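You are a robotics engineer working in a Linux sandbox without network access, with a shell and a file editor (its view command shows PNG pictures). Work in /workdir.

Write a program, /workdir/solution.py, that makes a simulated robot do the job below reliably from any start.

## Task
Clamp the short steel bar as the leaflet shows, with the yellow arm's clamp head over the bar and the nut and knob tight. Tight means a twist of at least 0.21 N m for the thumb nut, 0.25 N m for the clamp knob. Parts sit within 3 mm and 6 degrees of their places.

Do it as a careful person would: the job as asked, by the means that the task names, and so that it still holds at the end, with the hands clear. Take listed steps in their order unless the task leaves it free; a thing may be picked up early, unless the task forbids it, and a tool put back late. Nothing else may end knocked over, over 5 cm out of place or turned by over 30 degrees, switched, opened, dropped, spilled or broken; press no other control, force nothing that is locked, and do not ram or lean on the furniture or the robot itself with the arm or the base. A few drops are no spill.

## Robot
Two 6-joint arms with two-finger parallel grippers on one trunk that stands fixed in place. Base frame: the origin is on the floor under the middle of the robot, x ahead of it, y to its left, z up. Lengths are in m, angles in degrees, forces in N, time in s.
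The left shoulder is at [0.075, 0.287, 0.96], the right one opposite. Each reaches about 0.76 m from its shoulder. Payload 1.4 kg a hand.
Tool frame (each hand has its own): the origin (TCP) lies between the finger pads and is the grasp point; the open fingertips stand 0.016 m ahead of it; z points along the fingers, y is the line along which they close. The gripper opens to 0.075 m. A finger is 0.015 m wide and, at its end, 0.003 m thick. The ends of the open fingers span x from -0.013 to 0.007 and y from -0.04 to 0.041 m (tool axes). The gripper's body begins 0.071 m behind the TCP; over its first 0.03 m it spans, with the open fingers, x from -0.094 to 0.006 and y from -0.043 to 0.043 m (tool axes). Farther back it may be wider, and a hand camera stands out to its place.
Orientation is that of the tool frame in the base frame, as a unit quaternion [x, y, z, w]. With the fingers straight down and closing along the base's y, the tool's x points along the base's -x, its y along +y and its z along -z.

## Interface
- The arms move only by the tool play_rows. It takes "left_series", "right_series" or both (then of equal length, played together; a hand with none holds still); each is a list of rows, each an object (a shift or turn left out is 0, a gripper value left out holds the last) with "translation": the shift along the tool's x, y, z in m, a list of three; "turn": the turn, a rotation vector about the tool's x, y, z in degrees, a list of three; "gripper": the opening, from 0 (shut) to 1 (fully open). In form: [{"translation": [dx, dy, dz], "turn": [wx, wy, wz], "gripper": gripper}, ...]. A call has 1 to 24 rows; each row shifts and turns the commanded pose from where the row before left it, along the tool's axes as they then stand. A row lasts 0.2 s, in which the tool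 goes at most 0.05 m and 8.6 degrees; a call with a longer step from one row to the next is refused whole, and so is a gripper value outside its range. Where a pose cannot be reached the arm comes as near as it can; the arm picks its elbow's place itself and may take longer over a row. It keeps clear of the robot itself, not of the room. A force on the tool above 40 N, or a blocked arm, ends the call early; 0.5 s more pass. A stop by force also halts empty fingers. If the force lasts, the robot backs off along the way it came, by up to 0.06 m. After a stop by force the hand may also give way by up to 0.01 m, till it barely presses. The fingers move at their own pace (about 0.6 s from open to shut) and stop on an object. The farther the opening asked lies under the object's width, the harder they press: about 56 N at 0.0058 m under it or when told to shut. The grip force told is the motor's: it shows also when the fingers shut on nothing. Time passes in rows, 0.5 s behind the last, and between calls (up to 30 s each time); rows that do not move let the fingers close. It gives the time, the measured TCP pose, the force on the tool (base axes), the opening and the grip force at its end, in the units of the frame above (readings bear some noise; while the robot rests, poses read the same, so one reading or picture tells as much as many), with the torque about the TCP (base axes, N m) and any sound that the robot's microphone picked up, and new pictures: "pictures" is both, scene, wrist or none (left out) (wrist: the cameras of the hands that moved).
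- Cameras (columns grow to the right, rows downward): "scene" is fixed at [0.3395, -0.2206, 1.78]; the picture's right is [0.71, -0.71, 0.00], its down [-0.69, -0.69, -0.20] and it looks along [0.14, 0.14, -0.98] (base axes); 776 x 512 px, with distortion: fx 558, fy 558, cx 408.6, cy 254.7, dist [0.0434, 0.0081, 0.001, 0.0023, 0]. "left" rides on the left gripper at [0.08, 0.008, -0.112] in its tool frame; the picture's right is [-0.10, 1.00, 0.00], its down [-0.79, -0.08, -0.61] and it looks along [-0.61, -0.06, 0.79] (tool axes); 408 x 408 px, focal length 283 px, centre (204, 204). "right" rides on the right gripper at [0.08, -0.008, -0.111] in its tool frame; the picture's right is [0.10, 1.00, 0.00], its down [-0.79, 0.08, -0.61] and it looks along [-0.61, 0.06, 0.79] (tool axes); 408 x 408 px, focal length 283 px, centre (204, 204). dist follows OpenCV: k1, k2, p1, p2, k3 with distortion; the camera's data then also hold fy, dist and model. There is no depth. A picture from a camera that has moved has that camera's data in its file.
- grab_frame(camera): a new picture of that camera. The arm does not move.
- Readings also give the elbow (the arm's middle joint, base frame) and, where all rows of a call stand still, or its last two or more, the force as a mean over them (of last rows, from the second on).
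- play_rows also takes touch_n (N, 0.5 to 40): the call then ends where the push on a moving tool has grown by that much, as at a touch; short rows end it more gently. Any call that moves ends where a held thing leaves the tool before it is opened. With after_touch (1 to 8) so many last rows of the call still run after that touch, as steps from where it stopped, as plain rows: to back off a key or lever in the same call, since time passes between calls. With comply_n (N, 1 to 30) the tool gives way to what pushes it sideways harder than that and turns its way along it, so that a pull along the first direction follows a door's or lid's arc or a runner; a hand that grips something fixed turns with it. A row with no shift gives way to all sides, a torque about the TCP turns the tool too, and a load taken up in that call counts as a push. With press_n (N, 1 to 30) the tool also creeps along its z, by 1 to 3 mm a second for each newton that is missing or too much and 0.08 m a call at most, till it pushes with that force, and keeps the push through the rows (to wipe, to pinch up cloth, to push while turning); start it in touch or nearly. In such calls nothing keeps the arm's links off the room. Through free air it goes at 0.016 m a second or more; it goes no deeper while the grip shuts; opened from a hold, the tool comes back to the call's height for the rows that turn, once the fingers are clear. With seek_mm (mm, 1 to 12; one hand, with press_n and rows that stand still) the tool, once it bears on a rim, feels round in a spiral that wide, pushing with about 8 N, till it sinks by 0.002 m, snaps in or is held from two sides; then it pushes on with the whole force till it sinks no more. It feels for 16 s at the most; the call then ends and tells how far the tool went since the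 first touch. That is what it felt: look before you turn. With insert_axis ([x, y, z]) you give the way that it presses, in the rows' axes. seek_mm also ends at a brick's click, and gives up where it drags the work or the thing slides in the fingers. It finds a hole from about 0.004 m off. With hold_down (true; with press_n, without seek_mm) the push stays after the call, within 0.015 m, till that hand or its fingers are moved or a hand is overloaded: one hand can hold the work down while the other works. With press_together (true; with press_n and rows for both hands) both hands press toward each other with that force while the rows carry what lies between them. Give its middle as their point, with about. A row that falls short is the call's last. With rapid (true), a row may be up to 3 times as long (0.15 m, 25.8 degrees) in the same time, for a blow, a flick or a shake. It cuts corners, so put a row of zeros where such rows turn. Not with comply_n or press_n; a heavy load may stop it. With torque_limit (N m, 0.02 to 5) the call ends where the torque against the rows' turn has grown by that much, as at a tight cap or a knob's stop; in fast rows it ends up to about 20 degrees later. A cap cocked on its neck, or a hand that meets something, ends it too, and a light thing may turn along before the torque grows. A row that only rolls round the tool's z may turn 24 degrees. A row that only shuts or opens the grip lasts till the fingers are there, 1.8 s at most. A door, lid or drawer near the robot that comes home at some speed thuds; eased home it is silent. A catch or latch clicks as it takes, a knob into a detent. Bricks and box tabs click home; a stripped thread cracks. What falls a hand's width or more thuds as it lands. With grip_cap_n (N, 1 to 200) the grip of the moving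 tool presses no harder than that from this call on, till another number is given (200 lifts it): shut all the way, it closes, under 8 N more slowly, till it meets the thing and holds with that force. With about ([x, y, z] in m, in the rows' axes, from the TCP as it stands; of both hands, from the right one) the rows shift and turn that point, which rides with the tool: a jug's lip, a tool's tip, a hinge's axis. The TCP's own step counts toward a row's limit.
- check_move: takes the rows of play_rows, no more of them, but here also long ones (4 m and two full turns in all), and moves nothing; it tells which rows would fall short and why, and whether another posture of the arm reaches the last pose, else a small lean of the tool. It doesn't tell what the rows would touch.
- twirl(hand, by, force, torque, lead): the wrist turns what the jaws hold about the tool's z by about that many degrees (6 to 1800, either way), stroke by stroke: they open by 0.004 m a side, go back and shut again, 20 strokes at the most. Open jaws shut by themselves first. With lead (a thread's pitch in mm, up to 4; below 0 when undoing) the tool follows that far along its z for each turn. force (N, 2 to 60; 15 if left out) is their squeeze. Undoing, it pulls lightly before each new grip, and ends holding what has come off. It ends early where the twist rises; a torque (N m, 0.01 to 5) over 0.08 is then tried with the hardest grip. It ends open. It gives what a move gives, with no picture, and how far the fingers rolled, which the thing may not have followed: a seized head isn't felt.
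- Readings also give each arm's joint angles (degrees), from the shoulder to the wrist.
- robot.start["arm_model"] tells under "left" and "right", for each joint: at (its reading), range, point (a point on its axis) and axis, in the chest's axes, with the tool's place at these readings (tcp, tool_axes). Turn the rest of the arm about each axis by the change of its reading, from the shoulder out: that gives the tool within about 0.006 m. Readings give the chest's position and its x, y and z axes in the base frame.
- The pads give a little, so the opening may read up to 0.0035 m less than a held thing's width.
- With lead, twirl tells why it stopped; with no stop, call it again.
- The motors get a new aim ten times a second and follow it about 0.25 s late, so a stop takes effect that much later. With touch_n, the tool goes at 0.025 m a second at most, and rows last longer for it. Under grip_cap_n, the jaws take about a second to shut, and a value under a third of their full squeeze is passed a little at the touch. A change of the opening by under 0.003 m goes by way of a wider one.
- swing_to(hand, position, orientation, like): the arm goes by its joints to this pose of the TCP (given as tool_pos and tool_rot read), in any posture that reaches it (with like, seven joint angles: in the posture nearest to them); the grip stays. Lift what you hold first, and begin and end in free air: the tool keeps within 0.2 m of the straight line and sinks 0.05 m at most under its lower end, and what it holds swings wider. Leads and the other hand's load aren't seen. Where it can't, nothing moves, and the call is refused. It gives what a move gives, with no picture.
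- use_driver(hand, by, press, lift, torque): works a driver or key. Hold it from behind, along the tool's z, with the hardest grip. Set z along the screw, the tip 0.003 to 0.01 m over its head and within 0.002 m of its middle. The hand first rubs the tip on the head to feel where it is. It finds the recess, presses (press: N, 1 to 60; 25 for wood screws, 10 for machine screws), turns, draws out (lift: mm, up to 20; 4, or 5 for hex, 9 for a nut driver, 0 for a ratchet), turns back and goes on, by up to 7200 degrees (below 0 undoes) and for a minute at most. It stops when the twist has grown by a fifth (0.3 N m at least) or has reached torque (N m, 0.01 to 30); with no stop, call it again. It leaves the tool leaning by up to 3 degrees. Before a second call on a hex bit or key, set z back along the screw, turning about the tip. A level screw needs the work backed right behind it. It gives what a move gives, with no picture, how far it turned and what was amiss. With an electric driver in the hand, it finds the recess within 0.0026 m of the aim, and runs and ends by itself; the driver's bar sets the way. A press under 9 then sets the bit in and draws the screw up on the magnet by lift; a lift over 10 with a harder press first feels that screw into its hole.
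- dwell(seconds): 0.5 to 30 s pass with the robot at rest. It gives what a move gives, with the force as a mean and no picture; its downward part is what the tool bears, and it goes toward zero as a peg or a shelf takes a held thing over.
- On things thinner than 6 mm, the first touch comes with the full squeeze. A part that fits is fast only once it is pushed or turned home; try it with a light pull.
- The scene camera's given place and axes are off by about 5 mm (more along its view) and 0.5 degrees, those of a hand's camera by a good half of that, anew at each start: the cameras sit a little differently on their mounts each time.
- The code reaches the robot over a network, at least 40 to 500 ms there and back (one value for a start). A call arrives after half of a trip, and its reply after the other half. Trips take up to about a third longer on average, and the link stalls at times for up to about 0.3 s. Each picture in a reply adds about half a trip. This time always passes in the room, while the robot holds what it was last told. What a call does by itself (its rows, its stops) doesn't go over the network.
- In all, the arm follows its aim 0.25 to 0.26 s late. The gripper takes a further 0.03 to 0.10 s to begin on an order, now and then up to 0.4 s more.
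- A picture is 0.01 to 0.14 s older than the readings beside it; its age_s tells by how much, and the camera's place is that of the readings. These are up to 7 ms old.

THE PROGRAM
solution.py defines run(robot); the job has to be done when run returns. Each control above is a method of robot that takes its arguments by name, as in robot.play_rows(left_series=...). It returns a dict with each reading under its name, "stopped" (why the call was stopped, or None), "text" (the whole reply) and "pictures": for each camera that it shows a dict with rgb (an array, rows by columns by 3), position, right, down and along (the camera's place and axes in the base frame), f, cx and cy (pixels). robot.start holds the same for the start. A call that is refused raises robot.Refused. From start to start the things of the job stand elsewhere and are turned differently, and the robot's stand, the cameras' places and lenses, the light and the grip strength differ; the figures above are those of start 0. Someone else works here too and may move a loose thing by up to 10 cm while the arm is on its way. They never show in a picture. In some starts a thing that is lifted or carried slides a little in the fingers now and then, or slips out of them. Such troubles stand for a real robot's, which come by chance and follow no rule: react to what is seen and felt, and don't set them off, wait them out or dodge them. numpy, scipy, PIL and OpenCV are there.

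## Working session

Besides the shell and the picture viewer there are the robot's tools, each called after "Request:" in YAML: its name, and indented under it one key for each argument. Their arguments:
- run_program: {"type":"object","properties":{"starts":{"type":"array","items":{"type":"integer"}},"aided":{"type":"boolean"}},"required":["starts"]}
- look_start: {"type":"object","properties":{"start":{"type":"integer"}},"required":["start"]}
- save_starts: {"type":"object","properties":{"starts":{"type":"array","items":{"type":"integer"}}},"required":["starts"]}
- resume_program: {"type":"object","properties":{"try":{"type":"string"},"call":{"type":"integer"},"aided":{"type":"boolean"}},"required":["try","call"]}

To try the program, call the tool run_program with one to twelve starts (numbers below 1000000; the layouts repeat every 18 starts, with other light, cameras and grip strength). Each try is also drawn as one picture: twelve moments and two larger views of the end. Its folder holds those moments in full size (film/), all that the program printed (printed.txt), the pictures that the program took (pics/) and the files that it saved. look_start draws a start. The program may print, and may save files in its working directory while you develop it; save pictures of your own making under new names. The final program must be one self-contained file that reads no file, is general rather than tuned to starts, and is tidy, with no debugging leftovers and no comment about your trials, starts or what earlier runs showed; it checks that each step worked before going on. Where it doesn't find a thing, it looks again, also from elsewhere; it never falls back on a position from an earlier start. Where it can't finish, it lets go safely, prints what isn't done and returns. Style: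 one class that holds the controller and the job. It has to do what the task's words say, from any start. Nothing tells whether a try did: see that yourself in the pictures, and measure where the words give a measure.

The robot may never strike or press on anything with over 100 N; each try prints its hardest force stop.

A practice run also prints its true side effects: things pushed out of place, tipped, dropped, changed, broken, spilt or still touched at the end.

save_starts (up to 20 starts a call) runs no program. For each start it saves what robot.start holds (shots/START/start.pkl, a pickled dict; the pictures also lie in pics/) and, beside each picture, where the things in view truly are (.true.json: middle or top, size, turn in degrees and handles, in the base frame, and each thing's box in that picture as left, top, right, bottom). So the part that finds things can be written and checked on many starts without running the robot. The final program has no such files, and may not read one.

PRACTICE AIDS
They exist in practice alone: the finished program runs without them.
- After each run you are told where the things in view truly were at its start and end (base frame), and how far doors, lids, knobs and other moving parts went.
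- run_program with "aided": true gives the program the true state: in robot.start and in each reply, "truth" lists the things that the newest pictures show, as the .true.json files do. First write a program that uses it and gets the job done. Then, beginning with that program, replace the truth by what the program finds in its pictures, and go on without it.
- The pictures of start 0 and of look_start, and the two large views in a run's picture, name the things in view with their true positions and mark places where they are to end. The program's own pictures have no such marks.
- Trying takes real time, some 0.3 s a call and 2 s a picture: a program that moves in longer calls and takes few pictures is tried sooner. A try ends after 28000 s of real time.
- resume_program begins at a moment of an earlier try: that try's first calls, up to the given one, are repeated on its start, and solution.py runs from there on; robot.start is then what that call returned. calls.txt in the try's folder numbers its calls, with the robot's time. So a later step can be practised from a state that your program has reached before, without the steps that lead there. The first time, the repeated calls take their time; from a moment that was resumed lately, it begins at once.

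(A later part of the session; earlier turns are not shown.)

```bash
cd /workdir; sed -n 600,930p src/e_job.py
```

```text
            self.take(self.robot.swing_to(hand=hand.name, position=(T[:3, 3] / 1000).tolist(),
                                          orientation=Rotation.from_matrix(T[:3, :3]).as_quat().tolist()))

    def lead(self, hand, angles, force=0 * Z, torque=0 * Z):
        """The aim at which the soft arm, in this posture, carries its load and pushes with a force and a torque."""
        weight, back = hand.held.part.kind.weight if hand.held else 0, self.shoulder(hand)[:3, :3].T
        return angles + SOFTNESS * leverage(frames(angles), back @ (force + weight * Z), back @ torque)

    def glide(self, hand, stops, pace, force=0 * Z, **options):
        """Moves through joint angles at so many mm a row at the most, easing in and out."""
        path = [hand.angles]
        for stop in stops:
            path += list(np.linspace(path[-1], stop, 2 + int(np.abs(stop - path[-1]).max() / 3))[1:])
        poses = frames(path)[-1]
        steps = np.array([twist_between(A, B) for A, B in zip(poses, poses[1:])])
        lengths = np.maximum(norm(steps[:, 3:], axis=1) / pace, norm(steps[:, :3], axis=1) / 7.5)
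        way = np.r_[0, np.cumsum(lengths + 1e-9)]
        count = int(way[-1] + 2) if way[-1] > 1 else 1
        speeds = np.minimum(1, np.minimum(np.arange(count) + 1, count - np.arange(count)) / 2)
        marks = np.r_[0, np.cumsum(speeds) / speeds.sum() * way[-1]]
        path = np.array([np.interp(marks, way, joint) for joint in np.array(path).T]).T
        drag, aims = np.zeros(6), []
        for before, angles in zip(path, path[1:]):
            drag = np.clip(drag + 3 * (angles - before) * FRICTION, -0.85 * FRICTION, 0.85 * FRICTION)
            aims.append(self.lead(hand, angles, force) + drag)
        hand.push = np.zeros(6)
        return self.play(hand, aims, **options)

    def line(self, hand, start, end):
        """Joint angles along a straight way of the tool."""
        twist = twist_between(start, end)
        count = 1 + int(max(norm(twist[3:]) / 20, norm(twist[:3]) / 5))
        return [self.angles(hand, twisted(start, twist * (i + 1) / count)) for i in range(count)]

    def slide(self, hand, tool, pace=12, **options):
        return self.glide(hand, self.line(hand, self.tool(hand), tool), pace, **options)

    def route(self, hand, tool, opening, least):
        """Joint angles to a pose, no higher than what is in the way asks for; a load may also go round in front."""
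        start, shoulder = self.tool(hand), self.shoulder(hand)
        load = carry(self.mount(hand) @ hand.held.seen, hand.held.part.kind.corners) if hand.held else None
        heights = np.arange(max(least, min(start[2, 3], tool[2, 3], 280)), 381, 12)
        ends = [np.abs(heights - T[2, 3]).argmin() for T in (start, tool)]
        first, last = (np.array([self.angles(hand, shift(z=h - T[2, 3]) @ T) for h in heights]) for T in (start, tool))
        count = 3 + int(np.abs(last - first).max() / 2.5)
        direct = frames(np.linspace(first, last, count).reshape(-1, 6))[-1]
        forward = inv(shoulder) @ (shift(y=-1) - shift())
        bow = np.sin(np.linspace(0, np.pi, count)).repeat(len(heights))[:, None, None] * forward
        ways = []
        for aside in (0, 50, 100, 150) if hand.held else (0,):
            angles = np.clip(angles_for(direct + aside * bow), *RANGES.T)
            tools = shoulder @ frames(angles + self.errors[hand.row])[-1]
            body = off_body(hand.shoulder @ frames(angles)[-1], opening)
            gaps = np.min([*self.gaps(hand, tools, opening, load=load), body], 0)
            costs = tools[:, 2, 3] + 4 * np.maximum(24 - gaps, 0) ** 2 + aside / 10
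            costs += 5 * np.maximum(-100 - tools[:, 1, 3], 0) * bool(hand.held)
            cost, levels = cheapest_way(costs.reshape(count, -1), *ends)
            ways.append((cost, levels, angles.reshape(count, -1, 6)[np.arange(count), levels]))
        _, levels, across = min(ways, key=lambda way: way[0])
        up = self.line(hand, start, shift(z=heights[levels[0]] - start[2, 3]) @ start)
        down = self.line(hand, tool, shift(z=heights[levels[-1]] - tool[2, 3]) @ tool)
        return [*up, *across, *down[::-1], self.angles(hand, tool)]

    def travel(self, hand, tool, opening=None, parking=False):
        """Takes a hand over all that is in the way to a pose, slowly if it has a load; the other hand makes way."""
        other = self.other(hand)
        if not other.parked and not parking:
            self.park(other)
        least = 0 if hand.held else 90 if self.frame else 280
        stops = self.route(hand, tool, max(hand.opening, opening or 0), least)
        return self.glide(hand, stops, 15 if hand.held else 42, opening=opening, picture=not parking)

    def park(self, hand):
        """Takes an empty hand out of the way; one that catches on something opens and tries again."""
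        for _ in range(3):
            if self.travel(hand, self.tool(hand, np.array([25 * hand.side, -5, 85, 93, 0, 0])), parking=True):
                hand.parked = True
                return
            self.let_go(hand, 75)
        raise Trouble(f"the {hand.name} hand does not come clear")

    def coax(self, hand, tool, force=0 * Z, **options):
        """One step toward a pose: a faint tremor, and more push for each joint that has stayed stuck."""
        before, target = hand.angles, self.angles(hand, tool)
        miss = target - before
        aim = self.lead(hand, target, force) + np.clip(0.5 * miss, -0.6 * FRICTION, 0.6 * FRICTION) + hand.push
        went = self.play(hand, [aim + 0.4 * FRICTION, aim - 0.3 * FRICTION, aim], **options)
        left = target - hand.angles
        stuck = np.abs(left - miss) < 0.3 * np.abs(miss)
        hand.push = np.clip(hand.push + 0.35 * left + stuck * 0.3 * FRICTION * np.tanh(left / 0.3),
                            -2 * FRICTION, 2 * FRICTION)
        return went

    def settle(self, hand, tool, level=0.7, upright=1.5, tries=8):
        """Coaxes the sticky joints to a pose, to within so many mm on the level and upright."""
        for attempt in range(tries + 1):
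            now = self.tool(hand)
            off = now[:3, 3] - tool[:3, 3]
            if norm(off[:2]) < level and abs(off[2]) < upright and norm(twist_between(now, tool)[:3]) < 1.2:
                return True
            if attempt == tries or not self.coax(hand, tool):
                return False

    def jaws(self, hand, opening, squeeze=200):
        self.take(self.robot.play_rows(**{hand.name + "_series": [{"gripper": float(np.clip(opening / 75, 0, 1))}]},
                                       pictures="none", grip_cap_n=squeeze))
        if self.reply["stopped"]:
            self.anchor(hand)

    # ------------------------------------------------------------ picking

    def sight_load(self, hand):
        """Finds how the held part lies in the fingers."""
        self.check_grip(hand)
        held, view = hand.held, self.view(hand)
        pads, others = inv(self.mount(hand) @ held.taken) @ pose(at=PAD), self.surroundings(hand, load=False)
        same, slid = (fit(view, held.part.kind.solids, held.taken, spread(turn, move, pads), others,
                          self.camera(hand)[2, :3], search)
                      for turn, move, search in (((0.5, 0.8, 0.5), 0.8, 0), ((1, 7, 1), (4, 0.5, 4), 5)))
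        if same and slid and slid.merit > 1.25 * same.merit + 3 and slid.share > same.share:
            held.seen = held.taken = slid.pose
        elif same:
            held.seen = same.pose

    def descend(self, hand, part, hold, planned):
        """Lowers the tool by sight to a pose in a part's frame; False if the part has moved or the way is barred."""
        for height in (HOVER, 14, 0):
            if height < HOVER:
                self.slide(hand, shift(z=height + 3) @ part.pose @ hold)
                self.settle(hand, shift(z=height) @ part.pose @ hold, 2.5 if height else 1.2, 3 if height else 1.5)
                self.sight_fixture(hand)
            if (part.pose is not None and not self.track(hand, part, 6 if height == HOVER else 2)
                    and self.coverage(hand, part, inv(self.camera(hand)) @ part.pose).clear > 0.4):
                self.lose(part, part.pose)
            if part.pose is None or norm(twist_between(part.pose @ hold, planned) / np.repeat((15, 20), 3)) > 1:
                return False
            if height < HOVER and (self.tool(hand) - part.pose @ hold)[2, 3] > height + 8:
                return False
        self.settle(hand, part.pose @ hold, 1.5, 1.5, tries=4)
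        return True

    def approach(self, hand, part, hold, opening):
        """Takes the tool to a pose in a loose part's frame, or backs away and gives False."""
        planned = part.pose @ hold
        hand.shunned.append(planned)
        arrived = self.travel(hand, self.above(carry(part.pose, part.kind.middle)) @ planned, opening)
        self.scan(hand)
        if arrived and self.descend(hand, part, hold, planned):
            return True
        self.withdraw(hand)
        return False

    def withdraw(self, hand, picture=False):
        """Raises the hand from its work; a load that lies under the trunk is drawn out first."""
        start = self.tool(hand)
        point = carry(self.load(hand), hand.held.part.kind.middle) if hand.held else start[:3, 3]
        if hand.held and self.outward(point).any():
            for way in (0 * X, self.outward(point)):
                self.slide(hand, shift(*way + LOW * Z) @ start, 8)
        self.slide(hand, self.above(point) @ start, picture=picture)

    def pick(self, part, move):
        """Takes a part up as planned; False if that does not work out."""
        hand, pads = move.hand, pose(at=PAD)
        if not self.approach(hand, part, move.turn @ move.grip.tool, min(move.grip.width + move.slack, 75)):
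            return False
        self.jaws(hand, 0)
        home = part.pose @ move.turn
        miss = twist_between(self.tool(hand) @ pads, home @ move.grip.tool @ pads) * (0, 1, 0, 1, 0, 1)
        taken = inv(self.mount(hand)) @ twisted(pads, miss) @ inv(move.grip.tool @ pads)
        hand.held, part.pose = Record(part=part, grip=move.grip, home=home, taken=taken, seen=taken), None
        return self.lift(hand)

    def lift(self, hand):
        """Raises the held part; lets go of it if something holds it down."""
        angles, start = hand.angles, self.tool(hand)
        self.withdraw(hand, picture=True)
        self.sight_load(hand)
        if (self.tool(hand) - start)[2, 3] > HOVER / 3:
            return True
        self.play(hand, [angles] * 2)
        self.release(hand)
        return False

    def rake_plan(self, part):
        """The hand, its pose behind the part and the way that suit best for drawing a part out of a bad place."""
        kind, own = part.kind, (part.kind.solids, part.pose)
        corners, middle = carry(part.pose, kind.corners), carry(part.pose, kind.middle)
        shapes = lattice(range(-30, 31, 6), range(11, 66, 3), range(-105, 106, 15))
        slants = np.array([pose(Z * yaw) @ pose(Y * (180 - lean)) @ pose(Z * roll) for yaw, lean, roll in shapes])
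        options = []
        for angle in range(0, 360, 10):
            back = pose(Z * angle)[:3, 0]
            spot = middle + back * (((corners - middle) @ back).max() + 10)
            tools = pose(Z * angle, (*spot[:2], corners[:, 2].max() + 3)) @ slants @ shift(z=-15)
            pulls = -np.outer((0, 30, 65), back)
            ways = list(takewhile(lambda way: self.fits_at(part, shift(*way) @ part.pose, -1.5), pulls))
            for hand in self.hands if len(ways) > 1 else []:
                costs = np.zeros(len(tools))
                for way in ways:
                    able = costs < np.inf
                    there = self.costs(hand, shift(*way) @ tools[able], 0, middle + way, own, (-5, LOW, HOVER), 4)
                    costs[able] = np.maximum(costs[able], there)
                    if way.any() and costs.min() < np.inf:
                        later = self.best_grasp(part, shift(*way + 9 * back) @ part.pose, 22)
                        afar = min(norm((middle + way - self.shoulder(taker)[:3, 3])[:2]) for taker in self.hands)
                        total = costs + np.abs(shapes[:, 0]) / 15 + min(3 * later, 20 + afar / 8)
                        options.append(Record(cost=total.min(), hand=hand, way=way, tool=tools[total.argmin()]))
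        if min((o.cost for o in options), default=np.inf) == np.inf:
            raise Trouble(f"no hand can take the {part.name} to its place")
        return min(options, key=lambda o: o.cost)

    def rake(self, part):
        """Hooks the shut fingers over a part's far edge and draws it along the bench."""
        plan = self.rake_plan(part)
        hand = plan.hand
        if self.approach(hand, part, inv(part.pose) @ plan.tool, 0):
            hooked = shift(z=-9) @ self.tool(hand)
            self.slide(hand, hooked, 2, force=-1.5 * Z)
            self.slide(hand, shift(*plan.way) @ hooked, 5, force=-1 * Z)
            self.withdraw(hand)
            self.lose(part, shift(*plan.way) @ part.pose)
            part.astray = True

    # ------------------------------------------------------------ placing

    def load(self, hand):
        """Where the held part is."""
        return self.camera(hand) @ hand.held.seen

    def holding(self, hand, where):
        """The tool's pose that has the held part at `where`."""
        return where @ inv(self.mount(hand) @ hand.held.seen)

    def observe(self, hand):
        self.sight_fixture(hand)
        self.sight_load(hand)

    def poise(self, hand, where, level=0.6):
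        """Brings the held part to a pose in free air near by, by sight."""
        off = (where - self.load(hand))[:3, 3]
        if norm(off) > 3:
            self.slide(hand, self.holding(hand, shift(z=1.5) @ where), 6)
        self.settle(hand, self.holding(hand, where), 1.5, 2)
        self.observe(hand)
        self.settle(hand, self.holding(hand, where), level, 1.5)

    def bring(self, hand, where):
        self.travel(hand, self.holding(hand, where))
        self.observe(hand)

    def height(self, hand, goal):
        return (self.load(hand) - goal)[2, 3]

    def scrub(self, hand, goal, depth, steps, press):
        """Presses the held part down lightly and urges it this way and that; True once it has sunk to a depth."""
        for step in range(steps):
            off = (self.load(hand) - goal)[:3, 3]
            if off[2] < depth:
                return True
            aside = pose(Z * 137.5 * step)[:3, 0] * 0.3 * step
            way = (aside - off) * (1, 1, 0)
            self.coax(hand, self.holding(hand, shift(*aside[:2], off[2] - 1) @ goal),
                      (0.5 + 0.15 * step) * way / max(norm(way), 1) - (press + 0.2 * step) * Z)
        return self.height(hand, goal) < depth

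    def hops(self, hand, goal):
        """The goal, and poses beside it where it may truly lie."""
        sight = pose(Z * heading((goal - self.camera(hand))[:3, 3]))
        return [shift(*carry(sight, (*hop, 0))) @ goal for hop in HOPS]

    def sink(self, hand, goal, mouth):
        """Lowers the held part into a close fit that begins so far above its goal; gives the goal as it was felt."""
        for hop, aim in enumerate(self.hops(hand, goal)):
            if hop:
                self.slide(hand, shift(z=5) @ self.tool(hand), 4)
                self.poise(hand, shift(z=mouth + 3) @ aim)
            self.slide(hand, self.holding(hand, shift(z=mouth - 5) @ aim), 2, force=-0.5 * Z)
            if self.scrub(hand, aim, mouth - 2.4, 6, 2):
                self.bear(hand, shift(*(self.load(hand) - goal)[:2, 3], max(mouth - 7, 0)) @ goal)
                if self.height(hand, goal) < mouth - 2.2:
                    return shift(*(self.load(hand) - goal)[:2, 3]) @ goal
        raise Stuck(f"the {hand.held.part.name} does not go in")

    def bear(self, hand, goal):
        """Takes the held part the last of the way down."""
        self.slide(hand, self.holding(hand, shift(z=-2) @ goal), 3, force=-0.5 * Z)
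        for push in (1, 2, 3, 4):
            if self.height(hand, goal) > 1:
                self.coax(hand, self.holding(hand, goal), -push * Z)
        self.observe(hand)

    def set_down(self, hand, goal):
        self.bring(hand, shift(z=22) @ goal)
        self.poise(hand, shift(z=4) @ goal, 1)
        self.bear(hand, goal)

    def insert(self, hand, goal, mouths, short=0):
        """Takes the held part through the mouths of its fits to its goal, or to so many mm short of it."""
        self.bring(hand, shift(z=mouths[0] + 22) @ goal)
        self.poise(hand, shift(z=mouths[0] + 3) @ goal)
        for mouth in mouths:
            goal = self.sink(hand, goal, mouth)
        for _ in range(3):
            if self.height(hand, goal) < short + 2.3:
                return
            self.bear(hand, goal)
        raise Stuck(f"the {hand.held.part.name} does not go home")

    def lay_bar(self, hand, goal):
        """Brings the bar down beside the end stop, then along to it, and into the vees."""
        self.bring(hand, shift(0, 6, 30) @ goal)
        self.poise(hand, shift(0, 6, 4) @ goal, 1)
        self.poise(hand, shift(z=3) @ goal)
        self.bear(hand, goal)

    def put_back(self, hand):
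        """Sets the held part down where it was taken from."""
        held = hand.held
        if not self.lift(hand):
            return
        if self.over_holder(held.home[:3, 3]) and held.home[2, 3] < 10:
            with suppress(Stuck):
                self.insert(hand, held.home, [HOLDER_TOP - held.home[2, 3]])
        else:
            self.set_down(hand, held.home)
        self.release(hand)

    def sits(self, hand, part, goal):
        """Whether the hand's picture shows a part at its goal."""
        middle, part.pose = pose(at=part.kind.middle), goal
```

```bash
cd /workdir; ls runs/049_start550/pics | grep png | tr '\n' ' ' | tail -c 2500; echo; sed -n 270,390p runs/049_start550/calls.txt | tr '\n' ';'; cat mont.py
```

```text
000_left.png 000_right.png 000_scene.png 002_left.png 006_right.png 008_left.png 011_right.png 014_right.png 019_right.png 021_right.png 024_right.png 026_right.png 048_right.png 070_right.png 083_right.png 086_right.png 088_right.png 092_right.png 096_right.png 101_right.png 104_right.png 107_right.png 112_right.png 115_right.png 116_right.png 120_right.png 126_right.png 128_right.png 131_right.png 135_right.png 141_right.png 144_right.png 146_right.png 150_right.png 151_right.png 155_right.png 160_right.png 162_right.png 165_right.png 168_right.png 175_right.png 179_right.png 180_right.png 183_right.png 184_right.png 191_right.png 197_right.png 205_right.png 212_right.png 219_right.png 227_right.png 236_right.png 244_right.png 252_right.png 260_right.png 269_right.png 277_right.png 284_right.png 294_right.png 295_right.png 297_right.png 298_right.png 313_right.png 314_right.png 316_right.png 322_right.png 328_right.png 330_right.png 333_right.png 339_right.png 350_right.png 353_right.png 354_right.png 356_right.png 357_right.png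 361_right.png 363_right.png 365_right.png 367_right.png 370_right.png 372_right.png 374_right.png 376_right.png 379_right.png 380_right.png 383_right.png 389_right.png 394_right.png 395_right.png 400_right.png 413_right.png 416_right.png 418_right.png 421_right.png 422_right.png 427_right.png 431_right.png 437_right.png 438_right.png 443_right.png 451_right.png 454_right.png 457_right.png 458_right.png 462_right.png 464_right.png 466_right.png 469_right.png 470_right.png 471_right.png 472_right.png 473_right.png 474_right.png 475_right.png 476_right.png 478_right.png 479_right.png 480_right.png 482_left.png 484_right.png 485_right.png 486_right.png 487_right.png 488_right.png 489_right.png 490_right.png 491_right.png 493_right.png 494_right.png 495_right.png 497_left.png 499_right.png 500_right.png 501_right.png 502_right.png 503_right.png 504_right.png 506_right.png 507_right.png 508_right.png 509_right.png 511_left.png 512_left.png 514_right.png 517_right.png 
270 519.1 s play_rows;271 522.5 s play_rows;272 524.5 s play_rows;273 524.5 s grab_frame;274 526.3 s play_rows;275 527.5 s play_rows;276 528.7 s play_rows;277 529.9 s play_rows;278 531.1 s play_rows;279 531.2 s grab_frame;280 532.9 s play_rows;281 534.2 s play_rows;282 535.5 s play_rows;283 536.5 s play_rows;284 538.3 s play_rows;285 544.3 s play_rows;286 545.1 s play_rows;287 547.4 s play_rows;288 548.6 s play_rows;289 548.7 s grab_frame;290 550.3 s play_rows;291 551.6 s play_rows;292 552.7 s play_rows;293 554.0 s play_rows;294 555.0 s play_rows;295 555.0 s grab_frame;296 556.8 s play_rows;297 558.0 s play_rows;298 559.2 s play_rows;299 560.4 s play_rows;300 561.6 s play_rows;301 562.8 s play_rows;302 564.0 s play_rows;303 565.1 s play_rows;304 566.4 s play_rows;305 566.4 s grab_frame;306 567.7 s play_rows;307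 569.2 s play_rows;308 571.0 s play_rows;309 573.7 s play_rows;310 575.1 s play_rows;311 575.1 s grab_frame;312 576.9 s play_rows;313 579.0 s play_rows;314 580.2 s play_rows;315 584.2 s play_rows;316 584.3 s grab_frame;317 586.2 s play_rows;318 586.3 s grab_frame;319 588.3 s play_rows;320 588.4 s grab_frame;321 590.5 s play_rows;322 590.6 s grab_frame;323 592.6 s play_rows;324 592.7 s grab_frame;325 594.7 s play_rows;326 594.7 s grab_frame;327 596.6 s play_rows;328 596.7 s grab_frame;329 598.7 s play_rows;330 598.8 s grab_frame;331 600.2 s play_rows;332 601.2 s play_rows;333 603.0 s play_rows;334 607.2 s play_rows;335 609.0 s play_rows;336 610.2 s play_rows;337 610.3 s grab_frame;338 611.4 s play_rows;339 612.6 s play_rows;340 613.8 s play_rows;341 615.0 s play_rows;342 616.2 s play_rows;343 616.3 s grab_frame;344 617.8 s play_rows;345 618.9 s play_rows;346 620.1 s play_rows;347 621.1 s play_rows;348 622.9 s play_rows;349 628.3 s play_rows;350 630.1 s play_rows;351 631.4 s play_rows;352 632.8 s play_rows;353 632.9 s grab_frame;354 634.5 s play_rows;355 635.8 s play_rows;356 637.0 s play_rows;357 638.2 s play_rows;358 639.4 s play_rows;359 640.6 s play_rows;360 641.8 s play_rows;361 643.4 s play_rows;362 644.5 s play_rows;363 646.0 s play_rows;364 647.1 s play_rows;365 648.3 s play_rows;366 648.4 s grab_frame;367 650.5 s play_rows;368 651.4 s play_rows;369 651.5 s grab_frame;370 653.4 s play_rows;371 653.5 s grab_frame;372 654.6 s play_rows;373 656.0 s play_rows;374 657.9 s play_rows;375 661.1 s play_rows;376 663.0 s play_rows;377 664.2 s play_rows;378 665.5 s play_rows;379 665.6 s grab_frame;380 667.1 s play_rows;381 668.3 s play_rows;382 669.5 s play_rows;383 669.6 s grab_frame;384 671.0 s play_rows;385 672.2 s play_rows;386 673.4 s play_rows;387 674.6 s play_rows;388 675.6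 s play_rows;389 677.4 s play_rows;390 683.0 s play_rows;import sys,cv2,numpy as np
def mont(files,cols,out,scale=1.0):
    ims=[cv2.imread(f) if isinstance(f,str) else f for f in files]
    ims=[cv2.resize(i,None,fx=scale,fy=scale,interpolation=cv2.INTER_CUBIC if scale>1 else cv2.INTER_AREA) for i in ims]
    h=max(i.shape[0] for i in ims); w=max(i.shape[1] for i in ims)
    rows=(len(ims)+cols-1)//cols
    M=np.zeros((rows*h,cols*w,3),np.uint8)
    for k,i in enumerate(ims):
        M[(k//cols)*h:(k//cols)*h+i.shape[0],(k%cols)*w:(k%cols)*w+i.shape[1]]=i
    cv2.imwrite(out,M)
if __name__=="__main__":
    mont(sys.argv[4:],int(sys.argv[2]),sys.argv[1],float(sys.argv[3]))
```

```bash
cd /workdir; P=runs/049_start550/pics; python3 mont.py v/a.png 5 0.8 $P/{350,353,354,356,357,361,363,365,367,370,372,374,376,379,380,383,389,394,395,400}_right.png; ls runs/049_start550/film
```

```text
00_0s.png
01_45s.png
02_68s.png
03_102s.png
04_151s.png
05_189s.png
06_270s.png
07_339s.png
08_482s.png
09_663s.png
10_740s.png
11_861s.png
```

View /workdir/v/a.png

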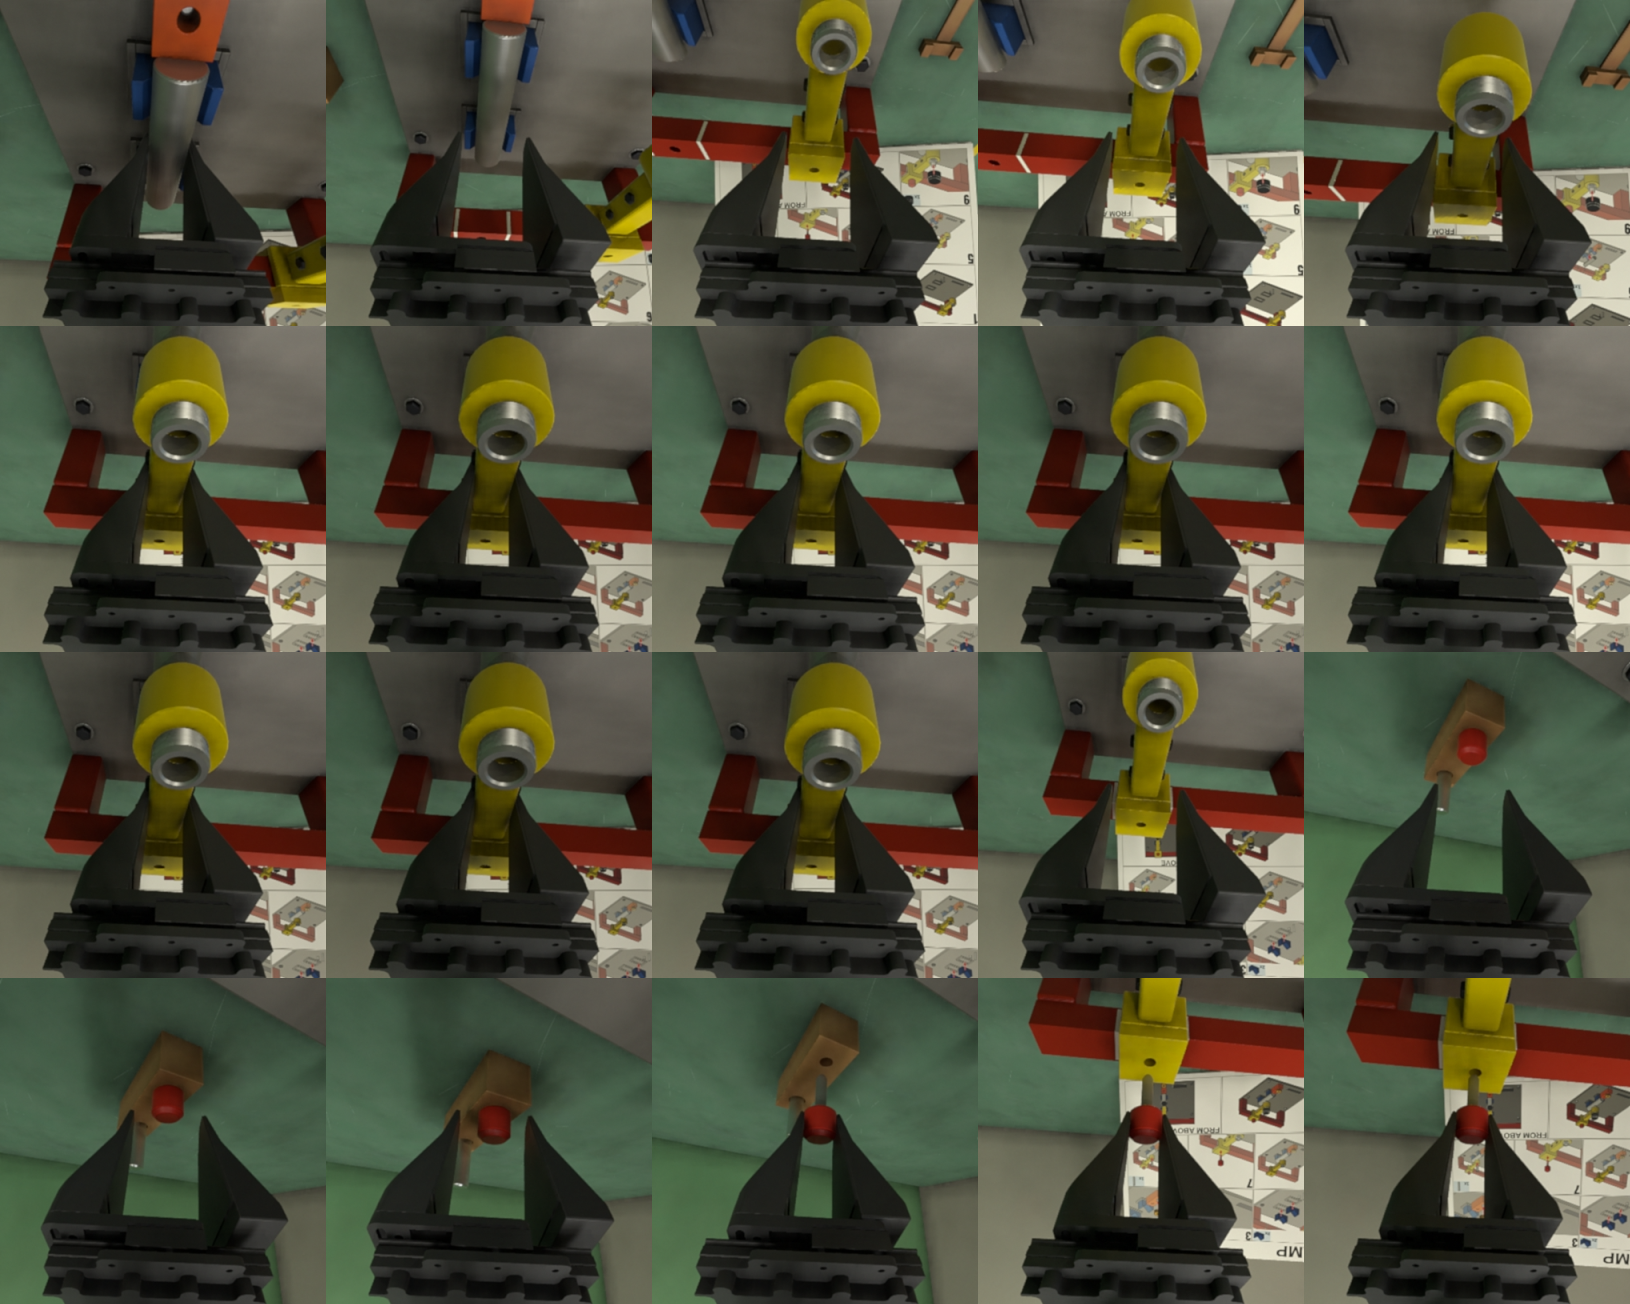

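```bash
cd /workdir; P=runs/049_start550/pics; python3 mont.py v/a.png 5 0.8 $P/{413,416,418,421,422,427,431,437,438,443,451,454,457,458,462,464,466,469,470,471}_right.png; python3 mont.py v/b.png 2 1 runs/049_start550/film/{07_339s,08_482s,09_663s,10_740s}.png; cat $P/457_right.json
```

```text
{"position": [0.3788, -0.249, 0.9989], "right": [0.5746, 0.8178, -0.0306], "down": [0.4903, -0.3141, 0.813], "along": [0.6552, -0.4822, -0.5816], "f": 282.9, "cx": 204.0, "cy": 204.0, "age_s": 0.019}
```

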